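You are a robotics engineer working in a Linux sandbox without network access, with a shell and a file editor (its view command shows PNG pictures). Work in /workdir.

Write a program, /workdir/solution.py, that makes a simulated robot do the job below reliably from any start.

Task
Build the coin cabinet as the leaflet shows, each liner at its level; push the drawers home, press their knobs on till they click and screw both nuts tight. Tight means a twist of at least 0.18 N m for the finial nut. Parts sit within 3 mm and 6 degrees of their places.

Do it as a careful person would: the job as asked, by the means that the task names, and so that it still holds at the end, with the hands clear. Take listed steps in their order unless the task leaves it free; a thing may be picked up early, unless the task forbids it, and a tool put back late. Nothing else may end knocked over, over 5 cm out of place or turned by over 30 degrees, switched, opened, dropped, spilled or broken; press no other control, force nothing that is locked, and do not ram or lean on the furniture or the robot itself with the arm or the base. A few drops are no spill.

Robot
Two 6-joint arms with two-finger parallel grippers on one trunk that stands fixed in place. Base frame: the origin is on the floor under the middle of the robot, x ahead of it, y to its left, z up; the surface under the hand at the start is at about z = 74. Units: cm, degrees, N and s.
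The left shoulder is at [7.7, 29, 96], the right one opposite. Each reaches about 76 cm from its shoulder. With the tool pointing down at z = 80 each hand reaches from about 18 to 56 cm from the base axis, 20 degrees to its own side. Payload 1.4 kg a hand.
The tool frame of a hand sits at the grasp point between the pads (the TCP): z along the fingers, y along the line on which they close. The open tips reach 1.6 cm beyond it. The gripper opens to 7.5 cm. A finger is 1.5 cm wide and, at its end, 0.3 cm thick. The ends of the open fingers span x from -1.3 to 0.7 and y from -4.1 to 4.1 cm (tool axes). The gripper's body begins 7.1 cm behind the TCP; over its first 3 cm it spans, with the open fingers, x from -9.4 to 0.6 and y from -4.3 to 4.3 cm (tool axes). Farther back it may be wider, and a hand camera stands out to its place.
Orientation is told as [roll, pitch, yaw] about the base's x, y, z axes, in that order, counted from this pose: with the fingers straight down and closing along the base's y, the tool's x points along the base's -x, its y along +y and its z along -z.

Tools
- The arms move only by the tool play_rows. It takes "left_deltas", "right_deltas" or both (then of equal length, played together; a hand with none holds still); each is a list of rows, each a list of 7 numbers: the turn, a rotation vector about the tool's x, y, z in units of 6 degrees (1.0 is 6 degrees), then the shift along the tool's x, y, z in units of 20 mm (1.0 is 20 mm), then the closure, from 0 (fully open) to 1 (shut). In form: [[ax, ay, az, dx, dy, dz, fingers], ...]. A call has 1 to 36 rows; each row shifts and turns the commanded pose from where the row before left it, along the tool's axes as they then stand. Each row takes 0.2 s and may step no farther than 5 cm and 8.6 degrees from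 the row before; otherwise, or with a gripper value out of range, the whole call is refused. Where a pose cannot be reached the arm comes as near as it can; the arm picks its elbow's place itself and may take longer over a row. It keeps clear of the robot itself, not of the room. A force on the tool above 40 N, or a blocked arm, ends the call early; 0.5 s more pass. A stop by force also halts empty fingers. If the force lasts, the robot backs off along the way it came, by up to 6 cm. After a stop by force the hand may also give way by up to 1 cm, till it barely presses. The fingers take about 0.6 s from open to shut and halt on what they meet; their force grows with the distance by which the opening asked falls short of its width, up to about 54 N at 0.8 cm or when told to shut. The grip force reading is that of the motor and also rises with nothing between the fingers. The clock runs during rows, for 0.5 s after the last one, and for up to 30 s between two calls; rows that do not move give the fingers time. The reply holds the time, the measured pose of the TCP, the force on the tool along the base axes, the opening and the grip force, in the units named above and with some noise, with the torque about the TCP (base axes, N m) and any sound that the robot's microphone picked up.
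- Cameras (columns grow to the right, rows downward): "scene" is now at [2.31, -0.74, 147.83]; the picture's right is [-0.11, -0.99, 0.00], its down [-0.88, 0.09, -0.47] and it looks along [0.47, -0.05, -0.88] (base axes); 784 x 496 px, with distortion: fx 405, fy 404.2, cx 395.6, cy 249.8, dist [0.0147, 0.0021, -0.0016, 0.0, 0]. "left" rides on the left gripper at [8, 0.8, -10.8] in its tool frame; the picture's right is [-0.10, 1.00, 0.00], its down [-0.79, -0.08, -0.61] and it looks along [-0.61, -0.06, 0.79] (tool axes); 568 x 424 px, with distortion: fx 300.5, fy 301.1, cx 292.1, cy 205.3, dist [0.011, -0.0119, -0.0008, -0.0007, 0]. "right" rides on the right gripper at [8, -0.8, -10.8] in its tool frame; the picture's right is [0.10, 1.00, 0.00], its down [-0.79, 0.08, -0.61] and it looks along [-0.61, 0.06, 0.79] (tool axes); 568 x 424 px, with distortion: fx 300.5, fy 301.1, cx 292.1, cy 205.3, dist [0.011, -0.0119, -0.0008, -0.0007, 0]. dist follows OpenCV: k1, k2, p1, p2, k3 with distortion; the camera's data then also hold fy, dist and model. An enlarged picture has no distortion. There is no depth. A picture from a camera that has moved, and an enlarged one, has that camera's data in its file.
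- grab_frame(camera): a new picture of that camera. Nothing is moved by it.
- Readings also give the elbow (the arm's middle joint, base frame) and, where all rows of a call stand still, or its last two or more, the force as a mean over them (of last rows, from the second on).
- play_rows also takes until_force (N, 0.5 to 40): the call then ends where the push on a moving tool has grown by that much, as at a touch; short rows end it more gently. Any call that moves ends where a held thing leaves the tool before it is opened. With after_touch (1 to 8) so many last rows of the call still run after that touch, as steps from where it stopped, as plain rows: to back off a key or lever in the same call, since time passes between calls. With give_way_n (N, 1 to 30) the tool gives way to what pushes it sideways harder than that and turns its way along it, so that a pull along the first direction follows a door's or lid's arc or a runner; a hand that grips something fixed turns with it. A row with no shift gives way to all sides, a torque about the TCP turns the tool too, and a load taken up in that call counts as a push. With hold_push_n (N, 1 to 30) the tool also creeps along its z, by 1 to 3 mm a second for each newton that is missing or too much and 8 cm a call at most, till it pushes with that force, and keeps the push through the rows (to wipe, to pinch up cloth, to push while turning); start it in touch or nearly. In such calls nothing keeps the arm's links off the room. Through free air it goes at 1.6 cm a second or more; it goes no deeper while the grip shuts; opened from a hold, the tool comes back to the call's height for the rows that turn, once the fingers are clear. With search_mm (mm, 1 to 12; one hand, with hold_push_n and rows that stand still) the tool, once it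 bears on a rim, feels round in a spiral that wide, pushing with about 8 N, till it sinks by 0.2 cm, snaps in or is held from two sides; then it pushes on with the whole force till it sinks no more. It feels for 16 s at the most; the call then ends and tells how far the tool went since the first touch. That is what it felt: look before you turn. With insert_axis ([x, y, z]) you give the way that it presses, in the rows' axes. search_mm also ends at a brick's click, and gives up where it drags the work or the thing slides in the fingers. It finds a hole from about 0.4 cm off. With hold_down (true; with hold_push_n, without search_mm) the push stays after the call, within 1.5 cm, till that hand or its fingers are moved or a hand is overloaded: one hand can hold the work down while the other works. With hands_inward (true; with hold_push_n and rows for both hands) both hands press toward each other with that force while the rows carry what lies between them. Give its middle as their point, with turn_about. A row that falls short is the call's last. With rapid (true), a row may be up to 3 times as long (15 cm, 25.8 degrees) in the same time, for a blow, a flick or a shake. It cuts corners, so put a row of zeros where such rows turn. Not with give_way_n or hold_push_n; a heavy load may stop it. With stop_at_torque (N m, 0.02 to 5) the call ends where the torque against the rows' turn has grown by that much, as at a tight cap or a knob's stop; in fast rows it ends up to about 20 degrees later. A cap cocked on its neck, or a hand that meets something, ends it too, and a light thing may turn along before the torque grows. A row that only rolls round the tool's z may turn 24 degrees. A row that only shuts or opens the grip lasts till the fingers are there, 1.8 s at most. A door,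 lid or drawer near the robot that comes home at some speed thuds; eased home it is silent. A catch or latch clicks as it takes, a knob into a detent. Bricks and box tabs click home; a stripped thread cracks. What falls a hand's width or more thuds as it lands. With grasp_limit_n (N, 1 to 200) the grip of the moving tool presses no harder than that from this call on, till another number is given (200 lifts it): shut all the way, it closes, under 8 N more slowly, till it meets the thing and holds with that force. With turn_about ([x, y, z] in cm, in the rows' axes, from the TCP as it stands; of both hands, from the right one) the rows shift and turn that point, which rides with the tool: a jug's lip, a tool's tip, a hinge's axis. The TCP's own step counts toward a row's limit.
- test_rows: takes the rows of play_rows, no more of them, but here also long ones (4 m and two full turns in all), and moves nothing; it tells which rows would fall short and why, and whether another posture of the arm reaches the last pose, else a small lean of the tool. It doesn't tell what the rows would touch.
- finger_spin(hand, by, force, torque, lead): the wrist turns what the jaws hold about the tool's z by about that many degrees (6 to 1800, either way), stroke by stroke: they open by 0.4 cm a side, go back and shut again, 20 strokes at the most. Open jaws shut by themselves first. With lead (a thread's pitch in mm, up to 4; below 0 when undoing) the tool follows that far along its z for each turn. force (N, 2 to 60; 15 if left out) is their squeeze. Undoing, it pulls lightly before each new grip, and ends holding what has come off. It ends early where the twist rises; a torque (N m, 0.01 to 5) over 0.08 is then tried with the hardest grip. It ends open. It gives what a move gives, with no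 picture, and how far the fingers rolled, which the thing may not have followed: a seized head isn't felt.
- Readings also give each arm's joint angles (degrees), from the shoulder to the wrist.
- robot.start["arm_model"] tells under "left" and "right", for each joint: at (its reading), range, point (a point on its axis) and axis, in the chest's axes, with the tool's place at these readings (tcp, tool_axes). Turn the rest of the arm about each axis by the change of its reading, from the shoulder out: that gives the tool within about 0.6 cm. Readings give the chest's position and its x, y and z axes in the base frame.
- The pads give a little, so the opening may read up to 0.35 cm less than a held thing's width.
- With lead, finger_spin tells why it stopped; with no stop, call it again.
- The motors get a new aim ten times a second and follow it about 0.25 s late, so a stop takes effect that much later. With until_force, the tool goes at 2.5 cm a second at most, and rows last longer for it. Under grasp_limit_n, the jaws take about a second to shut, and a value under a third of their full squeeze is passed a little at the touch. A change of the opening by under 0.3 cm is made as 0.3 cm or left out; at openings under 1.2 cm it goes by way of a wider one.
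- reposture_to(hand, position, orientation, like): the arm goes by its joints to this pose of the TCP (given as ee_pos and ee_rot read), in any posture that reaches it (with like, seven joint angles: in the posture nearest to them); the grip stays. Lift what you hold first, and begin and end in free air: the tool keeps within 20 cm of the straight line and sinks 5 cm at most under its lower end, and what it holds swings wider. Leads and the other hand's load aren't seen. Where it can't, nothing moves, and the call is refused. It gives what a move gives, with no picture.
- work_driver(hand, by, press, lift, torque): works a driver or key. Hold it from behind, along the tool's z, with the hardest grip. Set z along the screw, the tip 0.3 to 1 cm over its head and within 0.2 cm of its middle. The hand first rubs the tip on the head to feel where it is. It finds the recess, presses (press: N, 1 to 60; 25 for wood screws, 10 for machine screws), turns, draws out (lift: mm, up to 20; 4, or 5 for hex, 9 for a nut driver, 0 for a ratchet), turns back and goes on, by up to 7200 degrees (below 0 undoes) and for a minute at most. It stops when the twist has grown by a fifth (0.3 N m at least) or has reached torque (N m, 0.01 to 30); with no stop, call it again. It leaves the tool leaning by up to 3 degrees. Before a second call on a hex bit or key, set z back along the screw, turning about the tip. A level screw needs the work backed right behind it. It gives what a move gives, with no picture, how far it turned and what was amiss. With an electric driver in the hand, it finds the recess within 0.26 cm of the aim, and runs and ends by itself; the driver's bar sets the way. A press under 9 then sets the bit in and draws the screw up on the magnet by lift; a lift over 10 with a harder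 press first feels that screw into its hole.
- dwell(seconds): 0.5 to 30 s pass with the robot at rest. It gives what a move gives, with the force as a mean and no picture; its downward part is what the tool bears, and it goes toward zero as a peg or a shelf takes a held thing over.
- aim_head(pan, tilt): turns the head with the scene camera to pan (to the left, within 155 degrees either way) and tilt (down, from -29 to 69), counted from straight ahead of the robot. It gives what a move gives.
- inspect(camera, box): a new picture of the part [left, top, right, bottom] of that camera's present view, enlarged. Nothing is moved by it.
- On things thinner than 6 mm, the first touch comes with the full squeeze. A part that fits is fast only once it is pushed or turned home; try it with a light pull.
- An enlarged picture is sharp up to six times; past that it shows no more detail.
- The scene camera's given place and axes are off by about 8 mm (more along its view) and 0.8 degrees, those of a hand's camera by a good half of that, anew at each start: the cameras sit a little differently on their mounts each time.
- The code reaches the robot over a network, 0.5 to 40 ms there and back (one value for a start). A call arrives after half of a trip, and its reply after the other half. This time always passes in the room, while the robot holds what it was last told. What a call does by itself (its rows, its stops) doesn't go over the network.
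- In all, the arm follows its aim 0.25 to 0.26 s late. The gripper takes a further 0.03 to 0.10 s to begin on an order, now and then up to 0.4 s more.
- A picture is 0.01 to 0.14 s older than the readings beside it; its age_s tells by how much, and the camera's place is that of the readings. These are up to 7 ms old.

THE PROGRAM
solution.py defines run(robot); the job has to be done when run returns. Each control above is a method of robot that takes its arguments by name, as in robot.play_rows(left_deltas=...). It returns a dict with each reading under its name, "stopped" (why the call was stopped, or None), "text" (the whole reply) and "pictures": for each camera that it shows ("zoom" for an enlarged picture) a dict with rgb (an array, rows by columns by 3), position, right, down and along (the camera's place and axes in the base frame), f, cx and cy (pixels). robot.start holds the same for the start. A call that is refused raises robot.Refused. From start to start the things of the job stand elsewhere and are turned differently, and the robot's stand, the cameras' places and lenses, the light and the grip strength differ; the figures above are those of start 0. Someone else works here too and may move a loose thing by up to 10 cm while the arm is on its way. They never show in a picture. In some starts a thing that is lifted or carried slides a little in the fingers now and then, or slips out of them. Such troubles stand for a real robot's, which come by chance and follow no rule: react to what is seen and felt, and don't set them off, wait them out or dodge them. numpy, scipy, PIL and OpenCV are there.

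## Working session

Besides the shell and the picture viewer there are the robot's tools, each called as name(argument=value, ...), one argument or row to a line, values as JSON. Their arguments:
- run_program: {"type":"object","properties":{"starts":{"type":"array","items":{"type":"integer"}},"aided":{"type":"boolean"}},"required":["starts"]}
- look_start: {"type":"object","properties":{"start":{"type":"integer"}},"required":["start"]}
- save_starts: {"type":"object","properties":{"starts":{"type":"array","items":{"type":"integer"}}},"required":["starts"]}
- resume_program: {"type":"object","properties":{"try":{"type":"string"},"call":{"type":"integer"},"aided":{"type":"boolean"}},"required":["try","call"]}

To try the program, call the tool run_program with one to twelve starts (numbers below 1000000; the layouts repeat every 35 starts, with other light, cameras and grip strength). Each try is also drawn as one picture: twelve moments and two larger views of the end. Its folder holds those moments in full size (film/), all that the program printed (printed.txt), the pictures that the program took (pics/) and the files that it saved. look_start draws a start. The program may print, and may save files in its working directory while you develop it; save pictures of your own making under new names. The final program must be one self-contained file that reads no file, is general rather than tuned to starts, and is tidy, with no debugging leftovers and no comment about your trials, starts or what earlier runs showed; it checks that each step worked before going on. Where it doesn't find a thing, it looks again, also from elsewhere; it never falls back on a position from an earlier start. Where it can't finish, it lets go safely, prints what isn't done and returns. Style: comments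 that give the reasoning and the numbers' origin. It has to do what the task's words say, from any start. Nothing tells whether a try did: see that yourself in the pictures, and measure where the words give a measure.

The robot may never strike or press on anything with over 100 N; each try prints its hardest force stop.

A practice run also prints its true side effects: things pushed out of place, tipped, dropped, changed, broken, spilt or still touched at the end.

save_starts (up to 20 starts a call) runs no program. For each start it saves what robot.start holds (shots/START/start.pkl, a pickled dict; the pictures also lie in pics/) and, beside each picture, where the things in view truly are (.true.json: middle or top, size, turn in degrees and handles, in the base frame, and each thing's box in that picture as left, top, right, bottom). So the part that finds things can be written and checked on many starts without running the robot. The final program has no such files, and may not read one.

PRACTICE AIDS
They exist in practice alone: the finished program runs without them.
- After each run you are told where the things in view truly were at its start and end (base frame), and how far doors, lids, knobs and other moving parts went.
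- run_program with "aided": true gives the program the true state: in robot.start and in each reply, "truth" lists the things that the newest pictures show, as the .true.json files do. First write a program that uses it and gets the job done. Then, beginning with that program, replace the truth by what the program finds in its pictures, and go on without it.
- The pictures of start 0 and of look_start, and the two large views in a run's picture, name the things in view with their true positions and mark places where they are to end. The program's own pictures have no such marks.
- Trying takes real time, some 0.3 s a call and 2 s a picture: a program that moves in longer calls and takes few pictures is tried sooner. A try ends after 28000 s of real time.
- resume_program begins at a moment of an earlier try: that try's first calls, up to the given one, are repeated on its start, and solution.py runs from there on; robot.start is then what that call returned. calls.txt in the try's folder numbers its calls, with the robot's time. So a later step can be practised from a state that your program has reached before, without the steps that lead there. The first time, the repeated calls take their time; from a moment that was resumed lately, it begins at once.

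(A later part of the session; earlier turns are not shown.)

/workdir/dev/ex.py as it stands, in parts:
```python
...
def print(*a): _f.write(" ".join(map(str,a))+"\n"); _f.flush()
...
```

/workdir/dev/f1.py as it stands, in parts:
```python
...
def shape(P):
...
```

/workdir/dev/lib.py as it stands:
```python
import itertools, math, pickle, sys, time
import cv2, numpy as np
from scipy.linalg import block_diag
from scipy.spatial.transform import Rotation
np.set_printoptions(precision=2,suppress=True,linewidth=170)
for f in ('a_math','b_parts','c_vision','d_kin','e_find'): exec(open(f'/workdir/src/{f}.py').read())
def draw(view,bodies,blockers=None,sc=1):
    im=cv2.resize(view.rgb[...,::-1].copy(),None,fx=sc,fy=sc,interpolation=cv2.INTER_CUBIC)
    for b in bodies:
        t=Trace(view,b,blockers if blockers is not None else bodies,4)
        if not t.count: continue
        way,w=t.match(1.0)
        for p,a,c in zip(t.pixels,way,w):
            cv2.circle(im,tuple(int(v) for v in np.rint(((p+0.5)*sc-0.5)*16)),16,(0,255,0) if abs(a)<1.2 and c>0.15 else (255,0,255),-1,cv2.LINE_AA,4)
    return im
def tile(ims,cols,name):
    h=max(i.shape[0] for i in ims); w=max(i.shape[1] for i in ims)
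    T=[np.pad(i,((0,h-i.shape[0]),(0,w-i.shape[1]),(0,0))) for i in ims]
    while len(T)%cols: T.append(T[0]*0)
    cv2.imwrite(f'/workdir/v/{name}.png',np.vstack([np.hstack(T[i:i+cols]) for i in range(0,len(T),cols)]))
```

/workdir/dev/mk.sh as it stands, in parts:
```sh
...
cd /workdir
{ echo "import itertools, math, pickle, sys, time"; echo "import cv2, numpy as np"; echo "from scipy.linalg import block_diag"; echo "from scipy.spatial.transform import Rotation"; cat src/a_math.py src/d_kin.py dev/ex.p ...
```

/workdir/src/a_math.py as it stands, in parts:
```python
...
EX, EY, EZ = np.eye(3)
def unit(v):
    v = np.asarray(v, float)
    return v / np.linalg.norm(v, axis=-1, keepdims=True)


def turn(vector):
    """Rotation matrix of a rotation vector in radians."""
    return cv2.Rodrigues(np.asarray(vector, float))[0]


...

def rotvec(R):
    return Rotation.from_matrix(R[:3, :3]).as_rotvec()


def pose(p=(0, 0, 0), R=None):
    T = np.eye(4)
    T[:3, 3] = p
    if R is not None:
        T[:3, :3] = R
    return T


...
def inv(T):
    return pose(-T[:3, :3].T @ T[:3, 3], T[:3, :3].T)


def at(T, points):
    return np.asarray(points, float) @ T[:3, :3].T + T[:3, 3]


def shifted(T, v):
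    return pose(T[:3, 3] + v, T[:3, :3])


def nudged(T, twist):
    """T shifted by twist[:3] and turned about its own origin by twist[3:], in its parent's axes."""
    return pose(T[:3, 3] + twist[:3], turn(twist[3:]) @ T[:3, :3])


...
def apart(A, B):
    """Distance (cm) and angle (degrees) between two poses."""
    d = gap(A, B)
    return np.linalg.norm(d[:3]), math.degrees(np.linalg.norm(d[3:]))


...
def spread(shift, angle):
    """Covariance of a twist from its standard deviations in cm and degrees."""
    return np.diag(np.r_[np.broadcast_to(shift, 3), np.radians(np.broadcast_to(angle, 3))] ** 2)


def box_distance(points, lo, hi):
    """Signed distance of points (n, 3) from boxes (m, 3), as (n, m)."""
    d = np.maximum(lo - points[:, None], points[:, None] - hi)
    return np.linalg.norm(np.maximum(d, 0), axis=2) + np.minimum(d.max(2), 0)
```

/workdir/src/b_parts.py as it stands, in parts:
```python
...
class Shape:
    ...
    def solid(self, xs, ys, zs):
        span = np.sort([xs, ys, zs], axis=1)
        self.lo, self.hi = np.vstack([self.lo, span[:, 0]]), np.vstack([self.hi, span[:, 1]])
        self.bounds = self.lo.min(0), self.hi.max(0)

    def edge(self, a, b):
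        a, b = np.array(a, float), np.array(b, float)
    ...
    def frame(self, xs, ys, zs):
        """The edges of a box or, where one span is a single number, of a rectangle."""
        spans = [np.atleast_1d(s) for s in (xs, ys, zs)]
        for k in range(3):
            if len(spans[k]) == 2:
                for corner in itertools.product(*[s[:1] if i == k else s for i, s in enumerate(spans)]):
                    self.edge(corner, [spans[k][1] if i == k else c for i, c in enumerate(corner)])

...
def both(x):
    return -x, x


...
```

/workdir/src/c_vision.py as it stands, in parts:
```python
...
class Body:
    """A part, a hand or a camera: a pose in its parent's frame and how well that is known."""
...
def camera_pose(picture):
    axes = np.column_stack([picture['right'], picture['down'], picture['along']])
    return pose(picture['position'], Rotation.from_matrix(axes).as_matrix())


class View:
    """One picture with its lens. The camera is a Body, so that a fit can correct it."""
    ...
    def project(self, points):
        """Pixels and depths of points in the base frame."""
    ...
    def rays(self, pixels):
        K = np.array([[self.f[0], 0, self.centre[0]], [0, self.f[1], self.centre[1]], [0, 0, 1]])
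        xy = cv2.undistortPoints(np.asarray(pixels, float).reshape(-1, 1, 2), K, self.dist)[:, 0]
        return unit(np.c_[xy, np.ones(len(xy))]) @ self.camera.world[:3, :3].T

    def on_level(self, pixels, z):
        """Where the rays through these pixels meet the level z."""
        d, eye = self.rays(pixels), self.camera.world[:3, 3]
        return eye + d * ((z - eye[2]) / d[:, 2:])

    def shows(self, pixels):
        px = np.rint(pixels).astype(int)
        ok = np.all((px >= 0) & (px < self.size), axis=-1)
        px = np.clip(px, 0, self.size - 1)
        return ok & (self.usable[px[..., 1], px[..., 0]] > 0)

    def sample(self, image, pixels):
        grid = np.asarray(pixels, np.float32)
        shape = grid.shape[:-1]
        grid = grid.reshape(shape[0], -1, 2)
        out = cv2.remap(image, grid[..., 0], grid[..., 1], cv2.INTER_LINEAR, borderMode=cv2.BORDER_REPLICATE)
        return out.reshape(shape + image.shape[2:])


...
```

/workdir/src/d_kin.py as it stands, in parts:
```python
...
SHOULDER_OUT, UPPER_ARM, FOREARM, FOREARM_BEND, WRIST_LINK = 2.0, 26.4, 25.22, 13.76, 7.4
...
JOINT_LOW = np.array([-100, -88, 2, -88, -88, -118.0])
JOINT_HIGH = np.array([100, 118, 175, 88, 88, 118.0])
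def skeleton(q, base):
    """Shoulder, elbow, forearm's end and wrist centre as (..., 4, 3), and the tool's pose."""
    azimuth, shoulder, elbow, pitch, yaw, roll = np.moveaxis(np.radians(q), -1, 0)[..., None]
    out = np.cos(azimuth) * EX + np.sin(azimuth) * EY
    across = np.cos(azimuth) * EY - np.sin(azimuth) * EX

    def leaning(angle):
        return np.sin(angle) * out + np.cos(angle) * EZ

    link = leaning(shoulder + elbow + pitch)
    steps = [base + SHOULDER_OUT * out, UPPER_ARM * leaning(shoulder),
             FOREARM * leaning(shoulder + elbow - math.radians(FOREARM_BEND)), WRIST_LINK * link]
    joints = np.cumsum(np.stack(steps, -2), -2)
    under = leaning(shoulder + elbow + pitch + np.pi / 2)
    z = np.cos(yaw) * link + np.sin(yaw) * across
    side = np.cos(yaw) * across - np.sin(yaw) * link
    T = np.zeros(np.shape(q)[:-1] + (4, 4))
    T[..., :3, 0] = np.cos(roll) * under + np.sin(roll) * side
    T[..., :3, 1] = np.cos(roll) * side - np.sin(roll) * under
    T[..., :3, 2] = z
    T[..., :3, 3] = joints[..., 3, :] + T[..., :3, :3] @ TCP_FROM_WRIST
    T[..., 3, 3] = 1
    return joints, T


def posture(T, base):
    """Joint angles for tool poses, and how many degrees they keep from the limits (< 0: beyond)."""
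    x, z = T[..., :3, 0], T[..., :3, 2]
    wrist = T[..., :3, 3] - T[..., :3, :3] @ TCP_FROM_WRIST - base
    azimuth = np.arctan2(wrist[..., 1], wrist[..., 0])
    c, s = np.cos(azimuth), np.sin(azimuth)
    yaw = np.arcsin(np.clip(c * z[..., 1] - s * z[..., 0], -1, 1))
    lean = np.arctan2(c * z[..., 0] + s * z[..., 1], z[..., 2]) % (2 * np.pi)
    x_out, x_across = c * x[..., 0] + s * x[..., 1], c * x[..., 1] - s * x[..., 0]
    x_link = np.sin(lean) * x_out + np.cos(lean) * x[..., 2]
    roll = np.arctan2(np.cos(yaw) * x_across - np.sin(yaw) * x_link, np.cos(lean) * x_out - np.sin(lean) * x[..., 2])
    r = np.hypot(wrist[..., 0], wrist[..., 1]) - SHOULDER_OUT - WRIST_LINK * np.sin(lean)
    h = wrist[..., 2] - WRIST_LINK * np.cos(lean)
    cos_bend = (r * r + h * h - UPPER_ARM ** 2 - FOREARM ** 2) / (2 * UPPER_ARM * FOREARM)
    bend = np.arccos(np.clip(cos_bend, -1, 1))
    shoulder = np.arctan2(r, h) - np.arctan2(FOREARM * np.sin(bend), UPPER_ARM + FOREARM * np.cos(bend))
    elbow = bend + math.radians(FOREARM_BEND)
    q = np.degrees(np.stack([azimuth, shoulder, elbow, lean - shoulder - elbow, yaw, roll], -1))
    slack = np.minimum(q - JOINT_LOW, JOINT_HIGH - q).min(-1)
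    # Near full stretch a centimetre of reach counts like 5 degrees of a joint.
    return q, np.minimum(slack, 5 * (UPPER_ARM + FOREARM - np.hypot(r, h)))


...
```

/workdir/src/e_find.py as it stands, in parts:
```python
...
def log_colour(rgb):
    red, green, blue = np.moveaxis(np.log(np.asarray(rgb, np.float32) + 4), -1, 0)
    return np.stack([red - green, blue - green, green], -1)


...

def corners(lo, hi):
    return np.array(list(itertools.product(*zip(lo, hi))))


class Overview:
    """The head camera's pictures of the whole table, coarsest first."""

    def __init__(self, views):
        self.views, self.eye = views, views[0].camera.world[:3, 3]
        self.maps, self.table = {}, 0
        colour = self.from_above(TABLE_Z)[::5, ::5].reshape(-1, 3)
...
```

```bash
cd /workdir; python - <<'E'
L=open('runs/013_start5/dbg.txt').read().split('\n')[1:]
for i in range(0,len(L)-6,7):
    print(L[i].ljust(10),' | '.join(' '.join(l.strip(' []').split()) for l in L[i+1:i+4]))
E
```

```text
joint      -2.2 -1.2 -0.7 -2.7 -0.5 -0.2 1.1 -1.2 0.7 -2.1 | 0.8 0.1 -0.4 0.2 -1.1 2.1 -0.2 0.3 0. -1.1 | -1.3 -2.3 -0.4 -1.8 -0.2 0.4 0.1 0. 1. -1.8
joint slow -1.5 -2.3 -2.2 -1.6 -0.2 0. -0.4 1.2 0.2 0.3 | 1.4 1.4 0.6 1.7 -0.5 0.8 0.1 -0.6 -1. 0.4 | -1. -2. -1.8 -1.7 -0.4 -0.3 -0.6 -0.7 0.3 -0.5
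vert       -0.6 -0.3 0. 0.1 0.8 -0.2 -0.6 0.6 -0.1 -0.9 | -0.2 0.3 0.7 0.7 -0.1 -0.2 0.5 0.5 -1.1 0.5 | 0.3 0.6 -1.1 0.2 -1.2 1.2 -0.3 1. -0.2 -0.3
vert fast  -0.5 0. -0.5 -0.1 -0.6 0.1 0.6 -0.5 -0.3 0.6 | 0.7 0.4 0.5 0.9 1.2 1. -0.2 -1.6 -0.2 -0.8 | -0.8 -0.1 -0.6 -0.6 -1. 2.2 0.6 -0.3 1.2 -0.7
iter       -1. 1. 0.5 0.5 0.5 -0.8 -0.7 -0.7 1.4 0.3 0.3 0.3 | 2.2 -0.2 -1. -0.4 -0.4 0.7 -0.2 -0.2 0. 0.3 0.4 0.4 | -1.4 -0.6 0.7 0.3 0.3 -0.4 -0.6 -0.6 0.6 -0.1 -0.1 -0.2
still      0.3 0.2 0.2 0.2 0.2 0.2 | -0.1 0. 0. 0. 0. 0. | 0.5 0.5 0.5 0.5 0.5 0.5
joint      -1.6 -1.3 -0.9 -0.8 0.3 -0.2 -0.2 -0.4 1.8 -0.9 | 2.8 1.1 0.2 1. 0.2 -0.9 0.6 -1.3 -0.3 1.7 | -4. -4.4 -4.7 -5.1 0.4 -0.6 0.3 -0.6 -0.1 0.8
joint slow -0.3 0.2 -1.6 -1.2 -1. 0.9 -1.3 1.1 0.6 -0.4 | 0.2 1.2 2.2 2.3 -0.4 -0.8 0. -1.1 0.9 0.6 | -3.1 -1.5 -3. -2.3 -1. 0. -1.8 0.2 -0.2 0.3
vert       0.1 0. -1. -0.9 0.3 -0.4 -0.4 0.4 -0.2 0. | -0.6 -1.1 0.1 1.1 0.1 0.1 -0.2 -1. -1.2 1. | -0.7 -1.1 -1.6 -0.1 -1.2 -0.4 0. -0.4 0.4 0.3
vert fast  -0.6 -1.3 -0.8 -0.5 -0.5 -0.9 0.9 0. 0.1 0.5 | 0.2 0.8 1.1 1.1 -0.9 -0.4 0.2 0.6 0.5 -0.2 | 0. -0.5 -0.8 -1.9 -0.3 0.4 2. 0.4 -0.1 0.3
iter       -3.4 0.4 0.8 1. 0.5 0. 0. 0.2 0.7 0.7 0.3 -0.2 | 0.1 1. 0.1 -0.2 -0.1 0.2 0.2 0.2 -0.1 -0.1 0.4 -0.6 | -4.1 0.8 1.3 1.4 0.3 -0.2 -0.3 -0.7 -0.5 -0.6 0. 0.2
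still      -0.3 -0.3 -0.3 -0.3 -0.3 -0.3 | -0.4 -0.4 -0.4 -0.4 -0.4 -0.4 | 0.4 0.4 0.5 0.5 0.5 0.6
joint      -0.2 -0.8 -1. -2.2 0.2 1.3 -0.3 -0.5 -0.9 0.2 | 0.7 2.3 1.9 1.5 -0.4 -0.6 -0.3 0.4 1.1 0.3 | -2.2 -3.9 -2.1 -3.4 -1.1 1. -0.2 0.5 0.1 0.
joint slow -1.8 -1.8 -1.2 0.2 -1. 0.1 -0.1 0.4 0.5 -0.2 | 2.1 1.8 2.1 0.8 0. 0.4 0.5 -0.7 -0.4 -0.4 | -2. -2. -3.4 -1.8 -0.6 -1.1 -0.8 0.7 0.5 0.3
vert       -0.6 -0.6 0.2 -0.5 1.2 -1.3 0.5 -0.9 0.6 0.6 | -0.3 0.1 0. -0.2 -0.3 0. -0.2 -0.1 -0.1 -0.6 | -1. -1.1 -1.3 -1.7 -0.2 -0.6 0.7 0.1 0.4 0.7
vert fast  0.2 -0.8 0.6 0.3 1.3 -1.2 -1. -0.1 0.1 0.2 | -0.7 -1. -1. -0.7 -0.7 -0.2 -0.2 1.2 1.1 -0.3 | 0.9 -0.9 -0.5 -0.1 0.2 -0.5 -1.1 -0.8 -0.1 0.9
iter       -1.4 0.6 -0.1 0.9 0.1 0.2 -0.3 -0.4 0.2 0.2 0.2 -0.4 | 0.7 0.4 -0.1 -0.1 -1. 0. 0. 0.3 -0.2 -0.2 0.3 0.3 | -2.3 -0.8 0. 0.8 -0.1 -0.1 -0.3 -0.6 0.1 0.1 0.7 0.4
still      -0.6 -0.7 -0.7 -0.7 -0.7 -0.7 | 0.3 0.3 0.3 0.3 0.3 0.3 | -0.3 -0.4 -0.4 -0.4 -0.4 -0.4
```

```bash
cd /workdir; cat > dev/l1.py <<'E'
exec(open('/workdir/dev/lib.py').read())
ims=[]
for i in range(12):
    st,L=pickle.load(open(f'runs/007_start{i}/log.pkl','rb'))
    p=dict(L[0]['pic']); p['rgb']=cv2.imdecode(p['rgb'],1); cam=Body('c',T=camera_pose(p)); v=View(p,cam)
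    o=Overview([v]); c=log_colour(v.rgb)-o.table
    m=((c[...,1]>0.25)&(c[...,2]>-0.1)&(abs(c[...,0]+0.15)<0.2)).astype(np.uint8)
    ims.append(np.where(m[...,None]>0,v.rgb[...,::-1],v.rgb[...,::-1]//4)[10:260,200:560])
    px=np.array([[380,100]]); 
tile(ims,4,'a')
E
python dev/l1.py; ls runs/008_start0/pics | head -5
```

```text
000_left.json
000_left.png
000_right.json
000_right.png
000_scene.json
```

View /workdir/v/a.png

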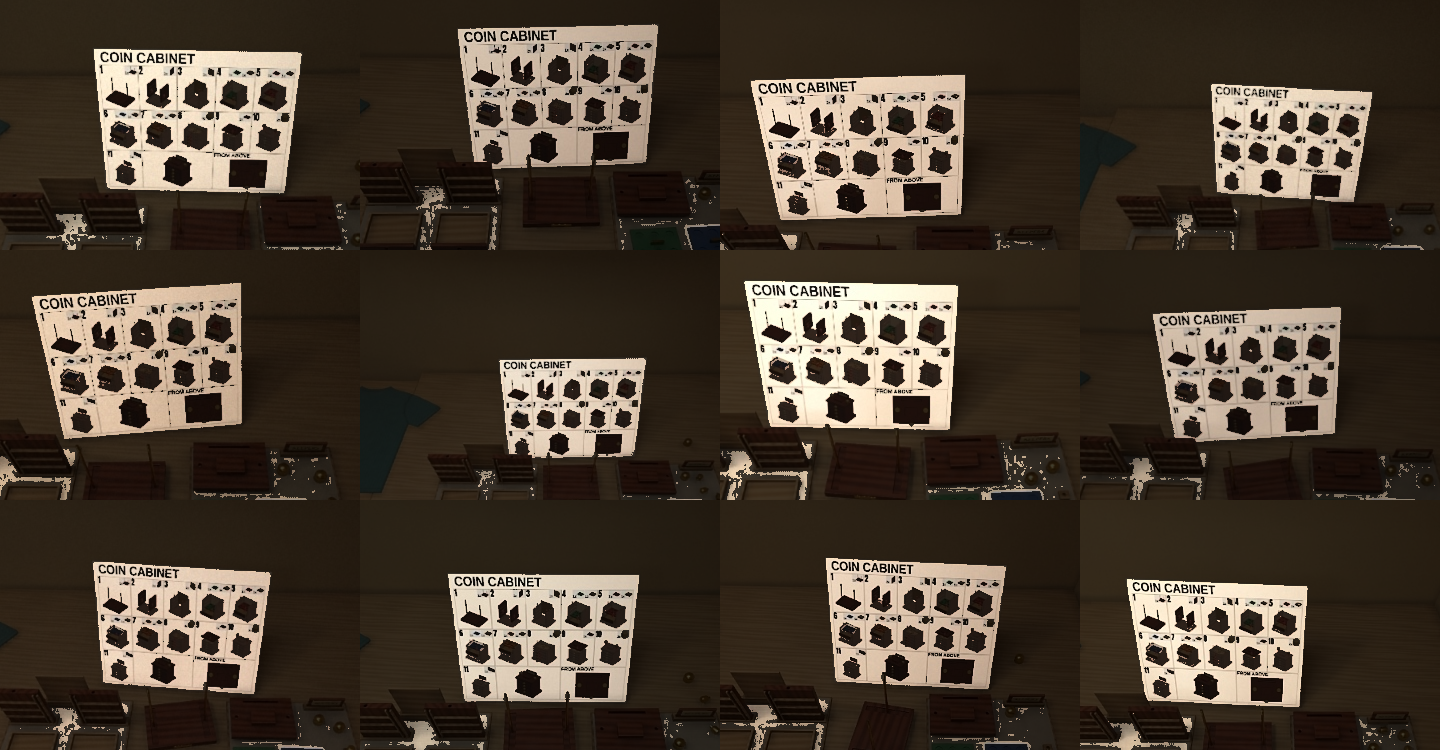

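```bash
cd /workdir; cat > dev/l2.py <<'E'
exec(open('/workdir/dev/lib.py').read())
def load(i):
    st,L=pickle.load(open(f'runs/007_start{i}/log.pkl','rb'))
    cam=Body('c',T=camera_pose(L[0]['pic'])); V=[]
    for l in L:
        p=dict(l['pic']); p['rgb']=cv2.imdecode(p['rgb'],1); V.append(View(p,cam))
    return V
def sheet_corners(view, table):
    colour = log_colour(cv2.blur(view.rgb, (2, 2))) - table
    white = (colour[..., 1] > 0.25) & (colour[..., 2] > -0.1) & (np.abs(colour[..., 0] + 0.15) < 0.2)
    white = cv2.morphologyEx(white.astype(np.uint8), cv2.MORPH_OPEN, np.ones((2, 2)), anchor=(0,0))
    white = cv2.morphologyEx(white, cv2.MORPH_CLOSE, np.ones((3, 3)))
    outlines = cv2.findContours(white, cv2.RETR_EXTERNAL, cv2.CHAIN_APPROX_SIMPLE)[0]
    hull = cv2.convexHull(min((o for o in outlines if cv2.contourArea(o)>4000), key=lambda o:o[:,0,1].min()))
    quad = cv2.approxPolyN(hull.astype(np.float32), 4).reshape(4, 2)
    quad = quad[np.argsort(np.arctan2(*(quad - quad.mean(0)).T[::-1]))]
    return quad
if __name__=='__main__':
  ims=[]
  for i in range(12):
    V=load(i); v=V[0]; o=Overview([v]); q=sheet_corners(v,o.table)
    b=v.on_level(q[2:],74); eye=v.camera.T[:3,3]; u=unit(b[0]-b[1]); r=v.rays(q[:2])
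    t=[eye+d*((c-eye)@u)/(d@u) for d,c in zip(r,b[::-1])]
    print(i,b.ravel(),np.linalg.norm(b[0]-b[1]).round(1),t[0]-b[1],t[1]-b[0])
    if i in(0,1,4,5,7,10):
        H=cv2.getPerspectiveTransform(np.float32([[0,0],[420,0],[420,297],[0,297]]),q); g=cv2.perspectiveTransform(np.dstack(np.meshgrid(np.arange(420.),np.arange(297.))),H)
        im=v.sample(v.rgb,g); P=eye+v.rays(g.reshape(-1,2))*50
        for w in V[1:]:
            px=w.project(P)[0].reshape(297,420,2); np.copyto(im,w.sample(w.rgb,px),where=w.shows(px)[...,None])
        ims.append(im[...,::-1])
  tile(ims,3,'a')
E
python dev/l2.py
```

```text
0 [ 62.2  -20.54  74.    63.49  20.96  74.  ] 41.5 [14.94 -0.47 25.63] [15.19 -0.47 25.37]
1 [ 72.12 -22.42  74.    70.04  20.2   74.  ] 42.7 [15.1   0.73 26.57] [15.06  0.73 26.37]
2 [ 56.45 -10.72  74.    54.97  31.44  74.  ] 42.2 [14.03  0.49 26.67] [17.56  0.62 24.51]
3 [ 63.01 -23.91  74.    67.21  18.59  74.  ] 42.7 [14.39 -1.42 26.79] [16.14 -1.59 25.98]
4 [ 68.24 -10.92  74.    63.53  30.92  74.  ] 42.1 [14.94  1.68 26.18] [14.62  1.65 26.38]
5 [ 62.   -25.3   74.    62.    15.42  74.  ] 40.7 [12.14  0.   26.46] [15.79  0.   24.38]
6 [66.33 -8.03 74.   67.34 35.21 74.  ] 43.3 [14.96 -0.35 27.18] [14.38 -0.34 27.24]
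7 [ 67.38 -16.07  74.    64.17  26.59  74.  ] 42.8 [15.86  1.19 26.26] [14.15  1.06 26.99]
8 [ 64.03 -15.87  74.    68.33  26.3   74.  ] 42.4 [14.78 -1.51 26.27] [16.24 -1.66 25.33]
9 [ 60.93 -18.28  74.    61.59  24.14  74.  ] 42.4 [14.71 -0.23 26.59] [15.21 -0.24 26.21]
10 [ 65.94 -19.89  74.    68.92  22.58  74.  ] 42.6 [14.84 -1.04 26.49] [15.42 -1.08 26.09]
11 [59.64 -6.27 74.   61.95 35.79 74.  ] 42.1 [15.02 -0.83 26.11] [13.06 -0.72 27.23]
```

View /workdir/v/a.png

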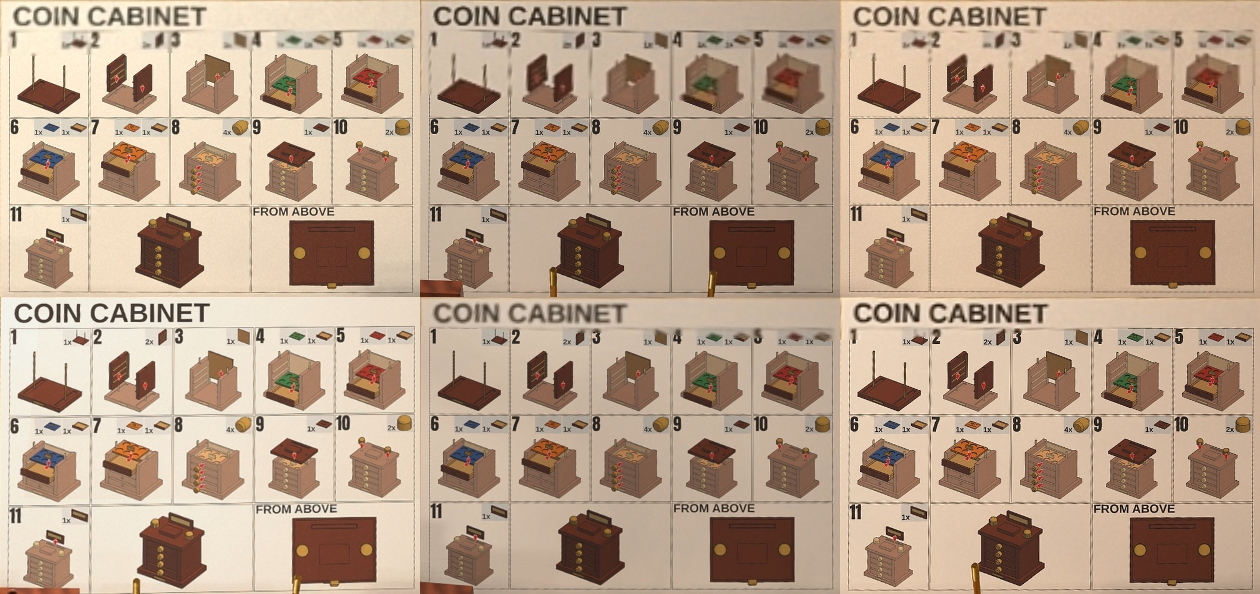

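```bash
cd /workdir; python - <<'E'
s=open('src/d_kin.py').read()
s=s.replace('''    """Shoulder, elbow, forearm's end and wrist centre as (..., 4, 3), and the tool's pose."""''','''    """Shoulder, elbow, forearm's end, wrist centre and wrist motor as (..., 5, 3), and the tool's pose."""''')
s=s.replace('''    link = leaning(shoulder + elbow + pitch)
    steps = [base + SHOULDER_OUT * out, UPPER_ARM * leaning(shoulder),
             FOREARM * leaning(shoulder + elbow - math.radians(FOREARM_BEND)), WRIST_LINK * link]
    joints = np.cumsum(np.stack(steps, -2), -2)
    under = leaning(shoulder + elbow + pitch + np.pi / 2)
''','''    link, under = leaning(shoulder + elbow + pitch), leaning(shoulder + elbow + pitch + np.pi / 2)
    steps = [base + SHOULDER_OUT * out, UPPER_ARM * leaning(shoulder),
             FOREARM * leaning(shoulder + elbow - math.radians(FOREARM_BEND)), WRIST_LINK * link, -4.5 * under]
    joints = np.cumsum(np.stack(steps, -2), -2)
''')
s=s.replace('''def posture(T, base):
    """Joint angles for tool poses, and how many degrees they keep from the limits (< 0: beyond)."""''','''def posture(T, base, offsets=0):
    """Joint readings for tool poses, and how many degrees they keep from the limits (< 0: beyond)."""''')
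s=s.replace("yaw, roll], -1))\n","yaw, roll], -1)) - offsets\n")
open('src/d_kin.py','w').write(s)

s=open('src/a_math.py').read()
s=s.replace('''    return pose(T[:3, 3] + v, T[:3, :3])''','''    """One pose or many, moved by v in the parent's axes."""
    T = np.array(T)
    T[..., :3, 3] += v
    return T''')
s+='''

def corners(lo, hi):
    return np.array(list(itertools.product(*zip(lo, hi))))


def spaced(a, b, step):
    """Evenly spaced values from a to b, both included, at most step apart."""
    return np.linspace(a, b, math.ceil(np.linalg.norm(np.subtract(b, a)) / step) + 1)
'''
open('src/a_math.py','w').write(s)
s=open('src/e_find.py').read()
s=s.replace('''def corners(lo, hi):
    return np.array(list(itertools.product(*zip(lo, hi))))


''','')
open('src/e_find.py','w').write(s)
E
cat > src/f_plan.py <<'E'
# ---------------------------------------------------------------------------
# Keeping clear: the arm is a cloud of balls (x, y, z, radius), the room a set of boxes.
# The hand's sizes come from the data sheet and from its outline in the head's camera.
# ---------------------------------------------------------------------------
FULL_OPENING, FINGERTIP = 7.5, 1.6
# A finger is a wedge with a flat inner face. Per z of the tool: x from, x to, thickness.
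FINGER = np.array([(-6.5, -9.4, 1.0, 2.7), (-5, -9.2, 0.9, 2.4), (-4, -6.2, 0.85, 2.0), (-3, -4.6, 0.8, 1.5),
                   (-1.5, -3.2, 0.72, 0.9), (0, -2.1, 0.68, 0.55), (FINGERTIP, -0.8, 0.65, 0.3)])
TRAVEL_MARGIN = 1.3     # cm; the soft arm trails its path by up to a centimetre
JOINT_REACH = np.array([0.75, 0.75, 0.65, 0.4, 0.3, 0.2])    # cm that a degree of each joint moves the hand


def finger_balls():
    balls = []
    for z in 1.45 - np.cumsum(np.r_[0, np.linspace(0.3, 0.8, 14)]):
        lo, hi, thickness = (np.interp(z, FINGER[:, 0], FINGER[:, k]) for k in (1, 2, 3))
        r = thickness / 2
        balls += [(x, r, z, r) for x in spaced(lo + r, hi - r, max(0.5, 1.5 * r))]
        if r > 0.4:
            balls += [(x, thickness - 0.2, z, 0.2) for x in (lo + 0.2, hi - 0.2)]
    return np.array(balls)


def palm_balls():
    rail = [(x, y, -7.5, 1.25) for x in spaced(-8.5, 0.2, 1.5) for y in spaced(-3.6, 3.6, 1.5)]
    motor = [(-4.4, 0, z, 3.1) for z in (-10.5, -12.5, -14.5)] + [(-8.2, y, -9.6, 1.7) for y in both(0.7)]
    camera = [(x, 0, -12.3, 1.9) for x in (0, 2.2, 4.4, 6.6)] + [(9.0, y, -12.1, 2.1) for y in both(0.8)]
    return np.array(rail + motor + camera)


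FINGER_BALLS, PALM_BALLS = finger_balls(), palm_balls()
# The links' balls as weights on the skeleton's points, and their radii with a margin.
LINK_WEIGHTS = np.vstack([np.linspace(a, b, n + 1)[1:] for a, b, n in zip(np.eye(5), np.eye(5)[1:], (6, 7, 2, 1))])
LINK_RADII = np.repeat([5.0, 4.8, 4.2, 4.0], (6, 7, 2, 1))


def hand_balls(opening):
    finger = FINGER_BALLS + (0, opening / 2, 0, 0)
    return np.vstack([finger, finger * (1, -1, 1, 1), PALM_BALLS])


def skin(body, frame):
    """Points on the faces of the body's boxes, as balls in the given frame."""
    points = []
    for lo, hi in zip(body.shape.lo, body.shape.hi):
        grid = np.stack(np.meshgrid(*[spaced(a, b, 1.2) for a, b in zip(lo, hi)]), -1).reshape(-1, 3)
        points.append(grid[((grid == lo) | (grid == hi)).any(1)])
    points = at(inv(frame) @ body.world, np.vstack(points))
    return np.c_[points, np.zeros(len(points))]


def placed(balls, T):
    """The balls' centres at each of the poses, as (poses, balls, 3)."""
    return balls[:, :3] @ np.swapaxes(T[:, :3, :3], 1, 2) + T[:, None, :3, 3]


def clearance(centres, radii, bodies, cap=TRAVEL_MARGIN):
    """For each set of centres, the least gap between its balls and the bodies, up to cap."""
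    points, radius = centres.reshape(-1, 3), np.tile(radii, len(centres))
    low, high = np.ascontiguousarray(points.T) - radius - cap, np.ascontiguousarray(points.T) + radius + cap
    lowest, highest = low.min(1), high.max(1)
    gaps = np.full(len(points), cap)
    for body in bodies:
        T = body.world
        box = at(T, body.shape.corners)
        lo, hi = box.min(0), box.max(0)
        if np.all(lowest < hi) and np.all(highest > lo):
            near = np.flatnonzero(np.all(low < hi[:, None], 0) & np.all(high > lo[:, None], 0))
            if len(near):
                distance = box_distance(at(inv(T), points[near]), body.shape.lo, body.shape.hi).min(1)
                gaps[near] = np.minimum(gaps[near], distance - radius[near])
    return gaps.reshape(centres.shape[:2]).min(1)


class Limb:
    """An arm's geometry, with what the cameras have shown about the errors of its readings.

    The errors are a twist of the arm's base (cm, radians), a fixed offset of each joint and a
    second offset of each that changes as the arm moves (degrees). Postures are readings.
    """
    DRIFT = np.array([0.08, 0.12, 0.12, 0.35, 0.35, 0.35])

    def __init__(self, side):
        self.side, self.base = side, np.array([6.0, 30.0 * side, 96.0])
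        self.errors = np.zeros(18)
        self.doubt = block_diag(spread((1.2, 1.2, 0.6), 0.8), np.diag(np.r_[[0.5] * 3, [2.5] * 3, self.DRIFT] ** 2))
        self.q, self.opening, self.other = np.zeros(6), FULL_OPENING, None

    def mounting(self, errors):
        return nudged(pose(self.base), errors[:6]) @ pose(-self.base)

    def forward(self, q, errors=None):
        """The skeleton's points and the tool's pose as they truly are at the readings q."""
        errors = self.errors if errors is None else errors
        joints, T = skeleton(q + errors[6:12] + errors[12:], self.base)
        return at(self.mounting(errors), joints), self.mounting(errors) @ T

    def backward(self, T):
        return posture(inv(self.mounting(self.errors)) @ T, self.base, self.errors[6:12] + self.errors[12:])

    def balls(self):
        """The whole arm where it is now, without the small balls of the fingers' upper corners."""
        joints, T = self.forward(self.q)
        hand = hand_balls(self.opening)
        hand = hand[hand[:, 3] != 0.2]
        return np.vstack([at(T, hand[:, :3]), LINK_WEIGHTS @ joints]), np.r_[hand[:, 3], LINK_RADII]

    def room(self, q, bodies, opening, cargo=None, wary=True):
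        """The clearance at each posture from the bodies and, if wary, from the other arm."""
        joints, T = self.forward(q)
        hand = hand_balls(opening) if cargo is None else np.vstack([hand_balls(opening), cargo])
        centres, radii = np.hstack([placed(hand, T), LINK_WEIGHTS @ joints]), np.r_[hand[:, 3], LINK_RADII]
        room = clearance(centres, radii, bodies)
        if wary:
            theirs, sizes = self.other.balls()
            reach = radii + sizes.max() + TRAVEL_MARGIN
            i, j = np.nonzero(np.all((centres > theirs.min(0) - reach[:, None]) & (centres < theirs.max(0) + reach[:, None]), 2))
            if len(i):
                np.minimum.at(room, i, (cdist(centres[i, j], theirs) - sizes).min(1) - radii[j] - 0.7)
        return room

    def route(self, goal, bodies, opening, cargo=None, upright=None):
        """Postures that lead from here to the goal through free air, or None.

        upright is a direction in the tool's frame that has to stay within 25 degrees of straight up.
        """
        ends = np.array([self.q, goal])
        end_places, end_room = self.forward(ends)[1][:, :3, 3], self.room(ends, bodies, opening, cargo)

        def free(q):
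            T = self.forward(q)[1]
            # The full margin is asked for only away from the two ends, which may be tight.
            need = np.minimum((end_room + 0.25 * cdist(T[:, :3, 3], end_places)).min(1), TRAVEL_MARGIN) - 0.05
            level = upright is None or (T[:, 2, :3] @ upright > math.cos(math.radians(25)))
            return (self.room(q, bodies, opening, cargo) >= need) & level

        def passable(a, b):
            q = spaced(a * JOINT_REACH, b * JOINT_REACH, 0.8) / JOINT_REACH
            return free(q[2::5] if len(q) > 2 else q).all() and free(q).all()

        rng, nodes, tried = np.random.default_rng(0), ends, {(0, 1): passable(*ends)}
        if tried[0, 1]:
            return ends
        for scatter in (0, 8, 15, 25, 35):
            q = ends[0] + np.linspace(0, 1, 7 if scatter == 0 else 30)[:, None] * (ends[1] - ends[0])
            q = np.clip(q + scatter * rng.normal(size=q.shape), JOINT_LOW + 3, JOINT_HIGH - 3)
            T = self.forward(q)[1]
            if upright is not None:
                T = np.array([pose(A[:3, 3], shortest_turn(A[:3, :3] @ upright, EZ) @ A[:3, :3]) for A in T])
            q, slack = self.backward(np.vstack([shifted(T, rise * EZ) for rise in (0, 2, 4, 7, 11, 16)]))
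            q = q[slack > 2]
            nodes = np.vstack([nodes, q[free(q)]]) if len(q) else nodes
            cost = cdist(nodes * JOINT_REACH, nodes * JOINT_REACH) + 2
            for _ in range(60):
                for (i, j), good in tried.items():
                    cost[i, j] = cost[j, i] = cost[i, j] if good else np.inf
                before = dijkstra(cost, indices=1, return_predecessors=True)[1]
                if before[0] < 0:
                    break
                way = [0]
                while way[-1] != 1:
                    way.append(before[way[-1]])
                for leg in zip(way, way[1:]):
                    if leg not in tried:
                        tried[leg] = passable(*nodes[list(leg)])
                    if not tried[leg]:
                        break
                else:
                    return nodes[way]
        return None
E
python - <<'E'
s=open('/workdir/src/a_math.py').read()
s=s.replace('''def rotvec(R):''','''def shortest_turn(a, b):
    """The rotation that takes the unit vector a to b."""
    axis = np.cross(a, b)
    return turn(unit(axis + 1e-12) * math.atan2(np.linalg.norm(axis), a @ b))


def rotvec(R):''')
open('/workdir/src/a_math.py','w').write(s)
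s=open('/workdir/src/b_parts.py').read()
s=s.replace('''        self.bounds = self.lo.min(0), self.hi.max(0)
''','''        self.bounds = self.lo.min(0), self.hi.max(0)
        self.corners = corners(*self.bounds)
''')
open('/workdir/src/b_parts.py','w').write(s)
E
cat > src/0_head.py <<'E'
"""Builds the coin cabinet with two soft arms, guided by the head's and the hands' cameras."""
import itertools
import math
import pickle, sys, time  #DBG

import cv2
import numpy as np
from scipy.linalg import block_diag
from scipy.optimize import linear_sum_assignment
from scipy.sparse.csgraph import dijkstra
from scipy.spatial.distance import cdist
from scipy.spatial.transform import Rotation
E
```

```text
(no output)
```

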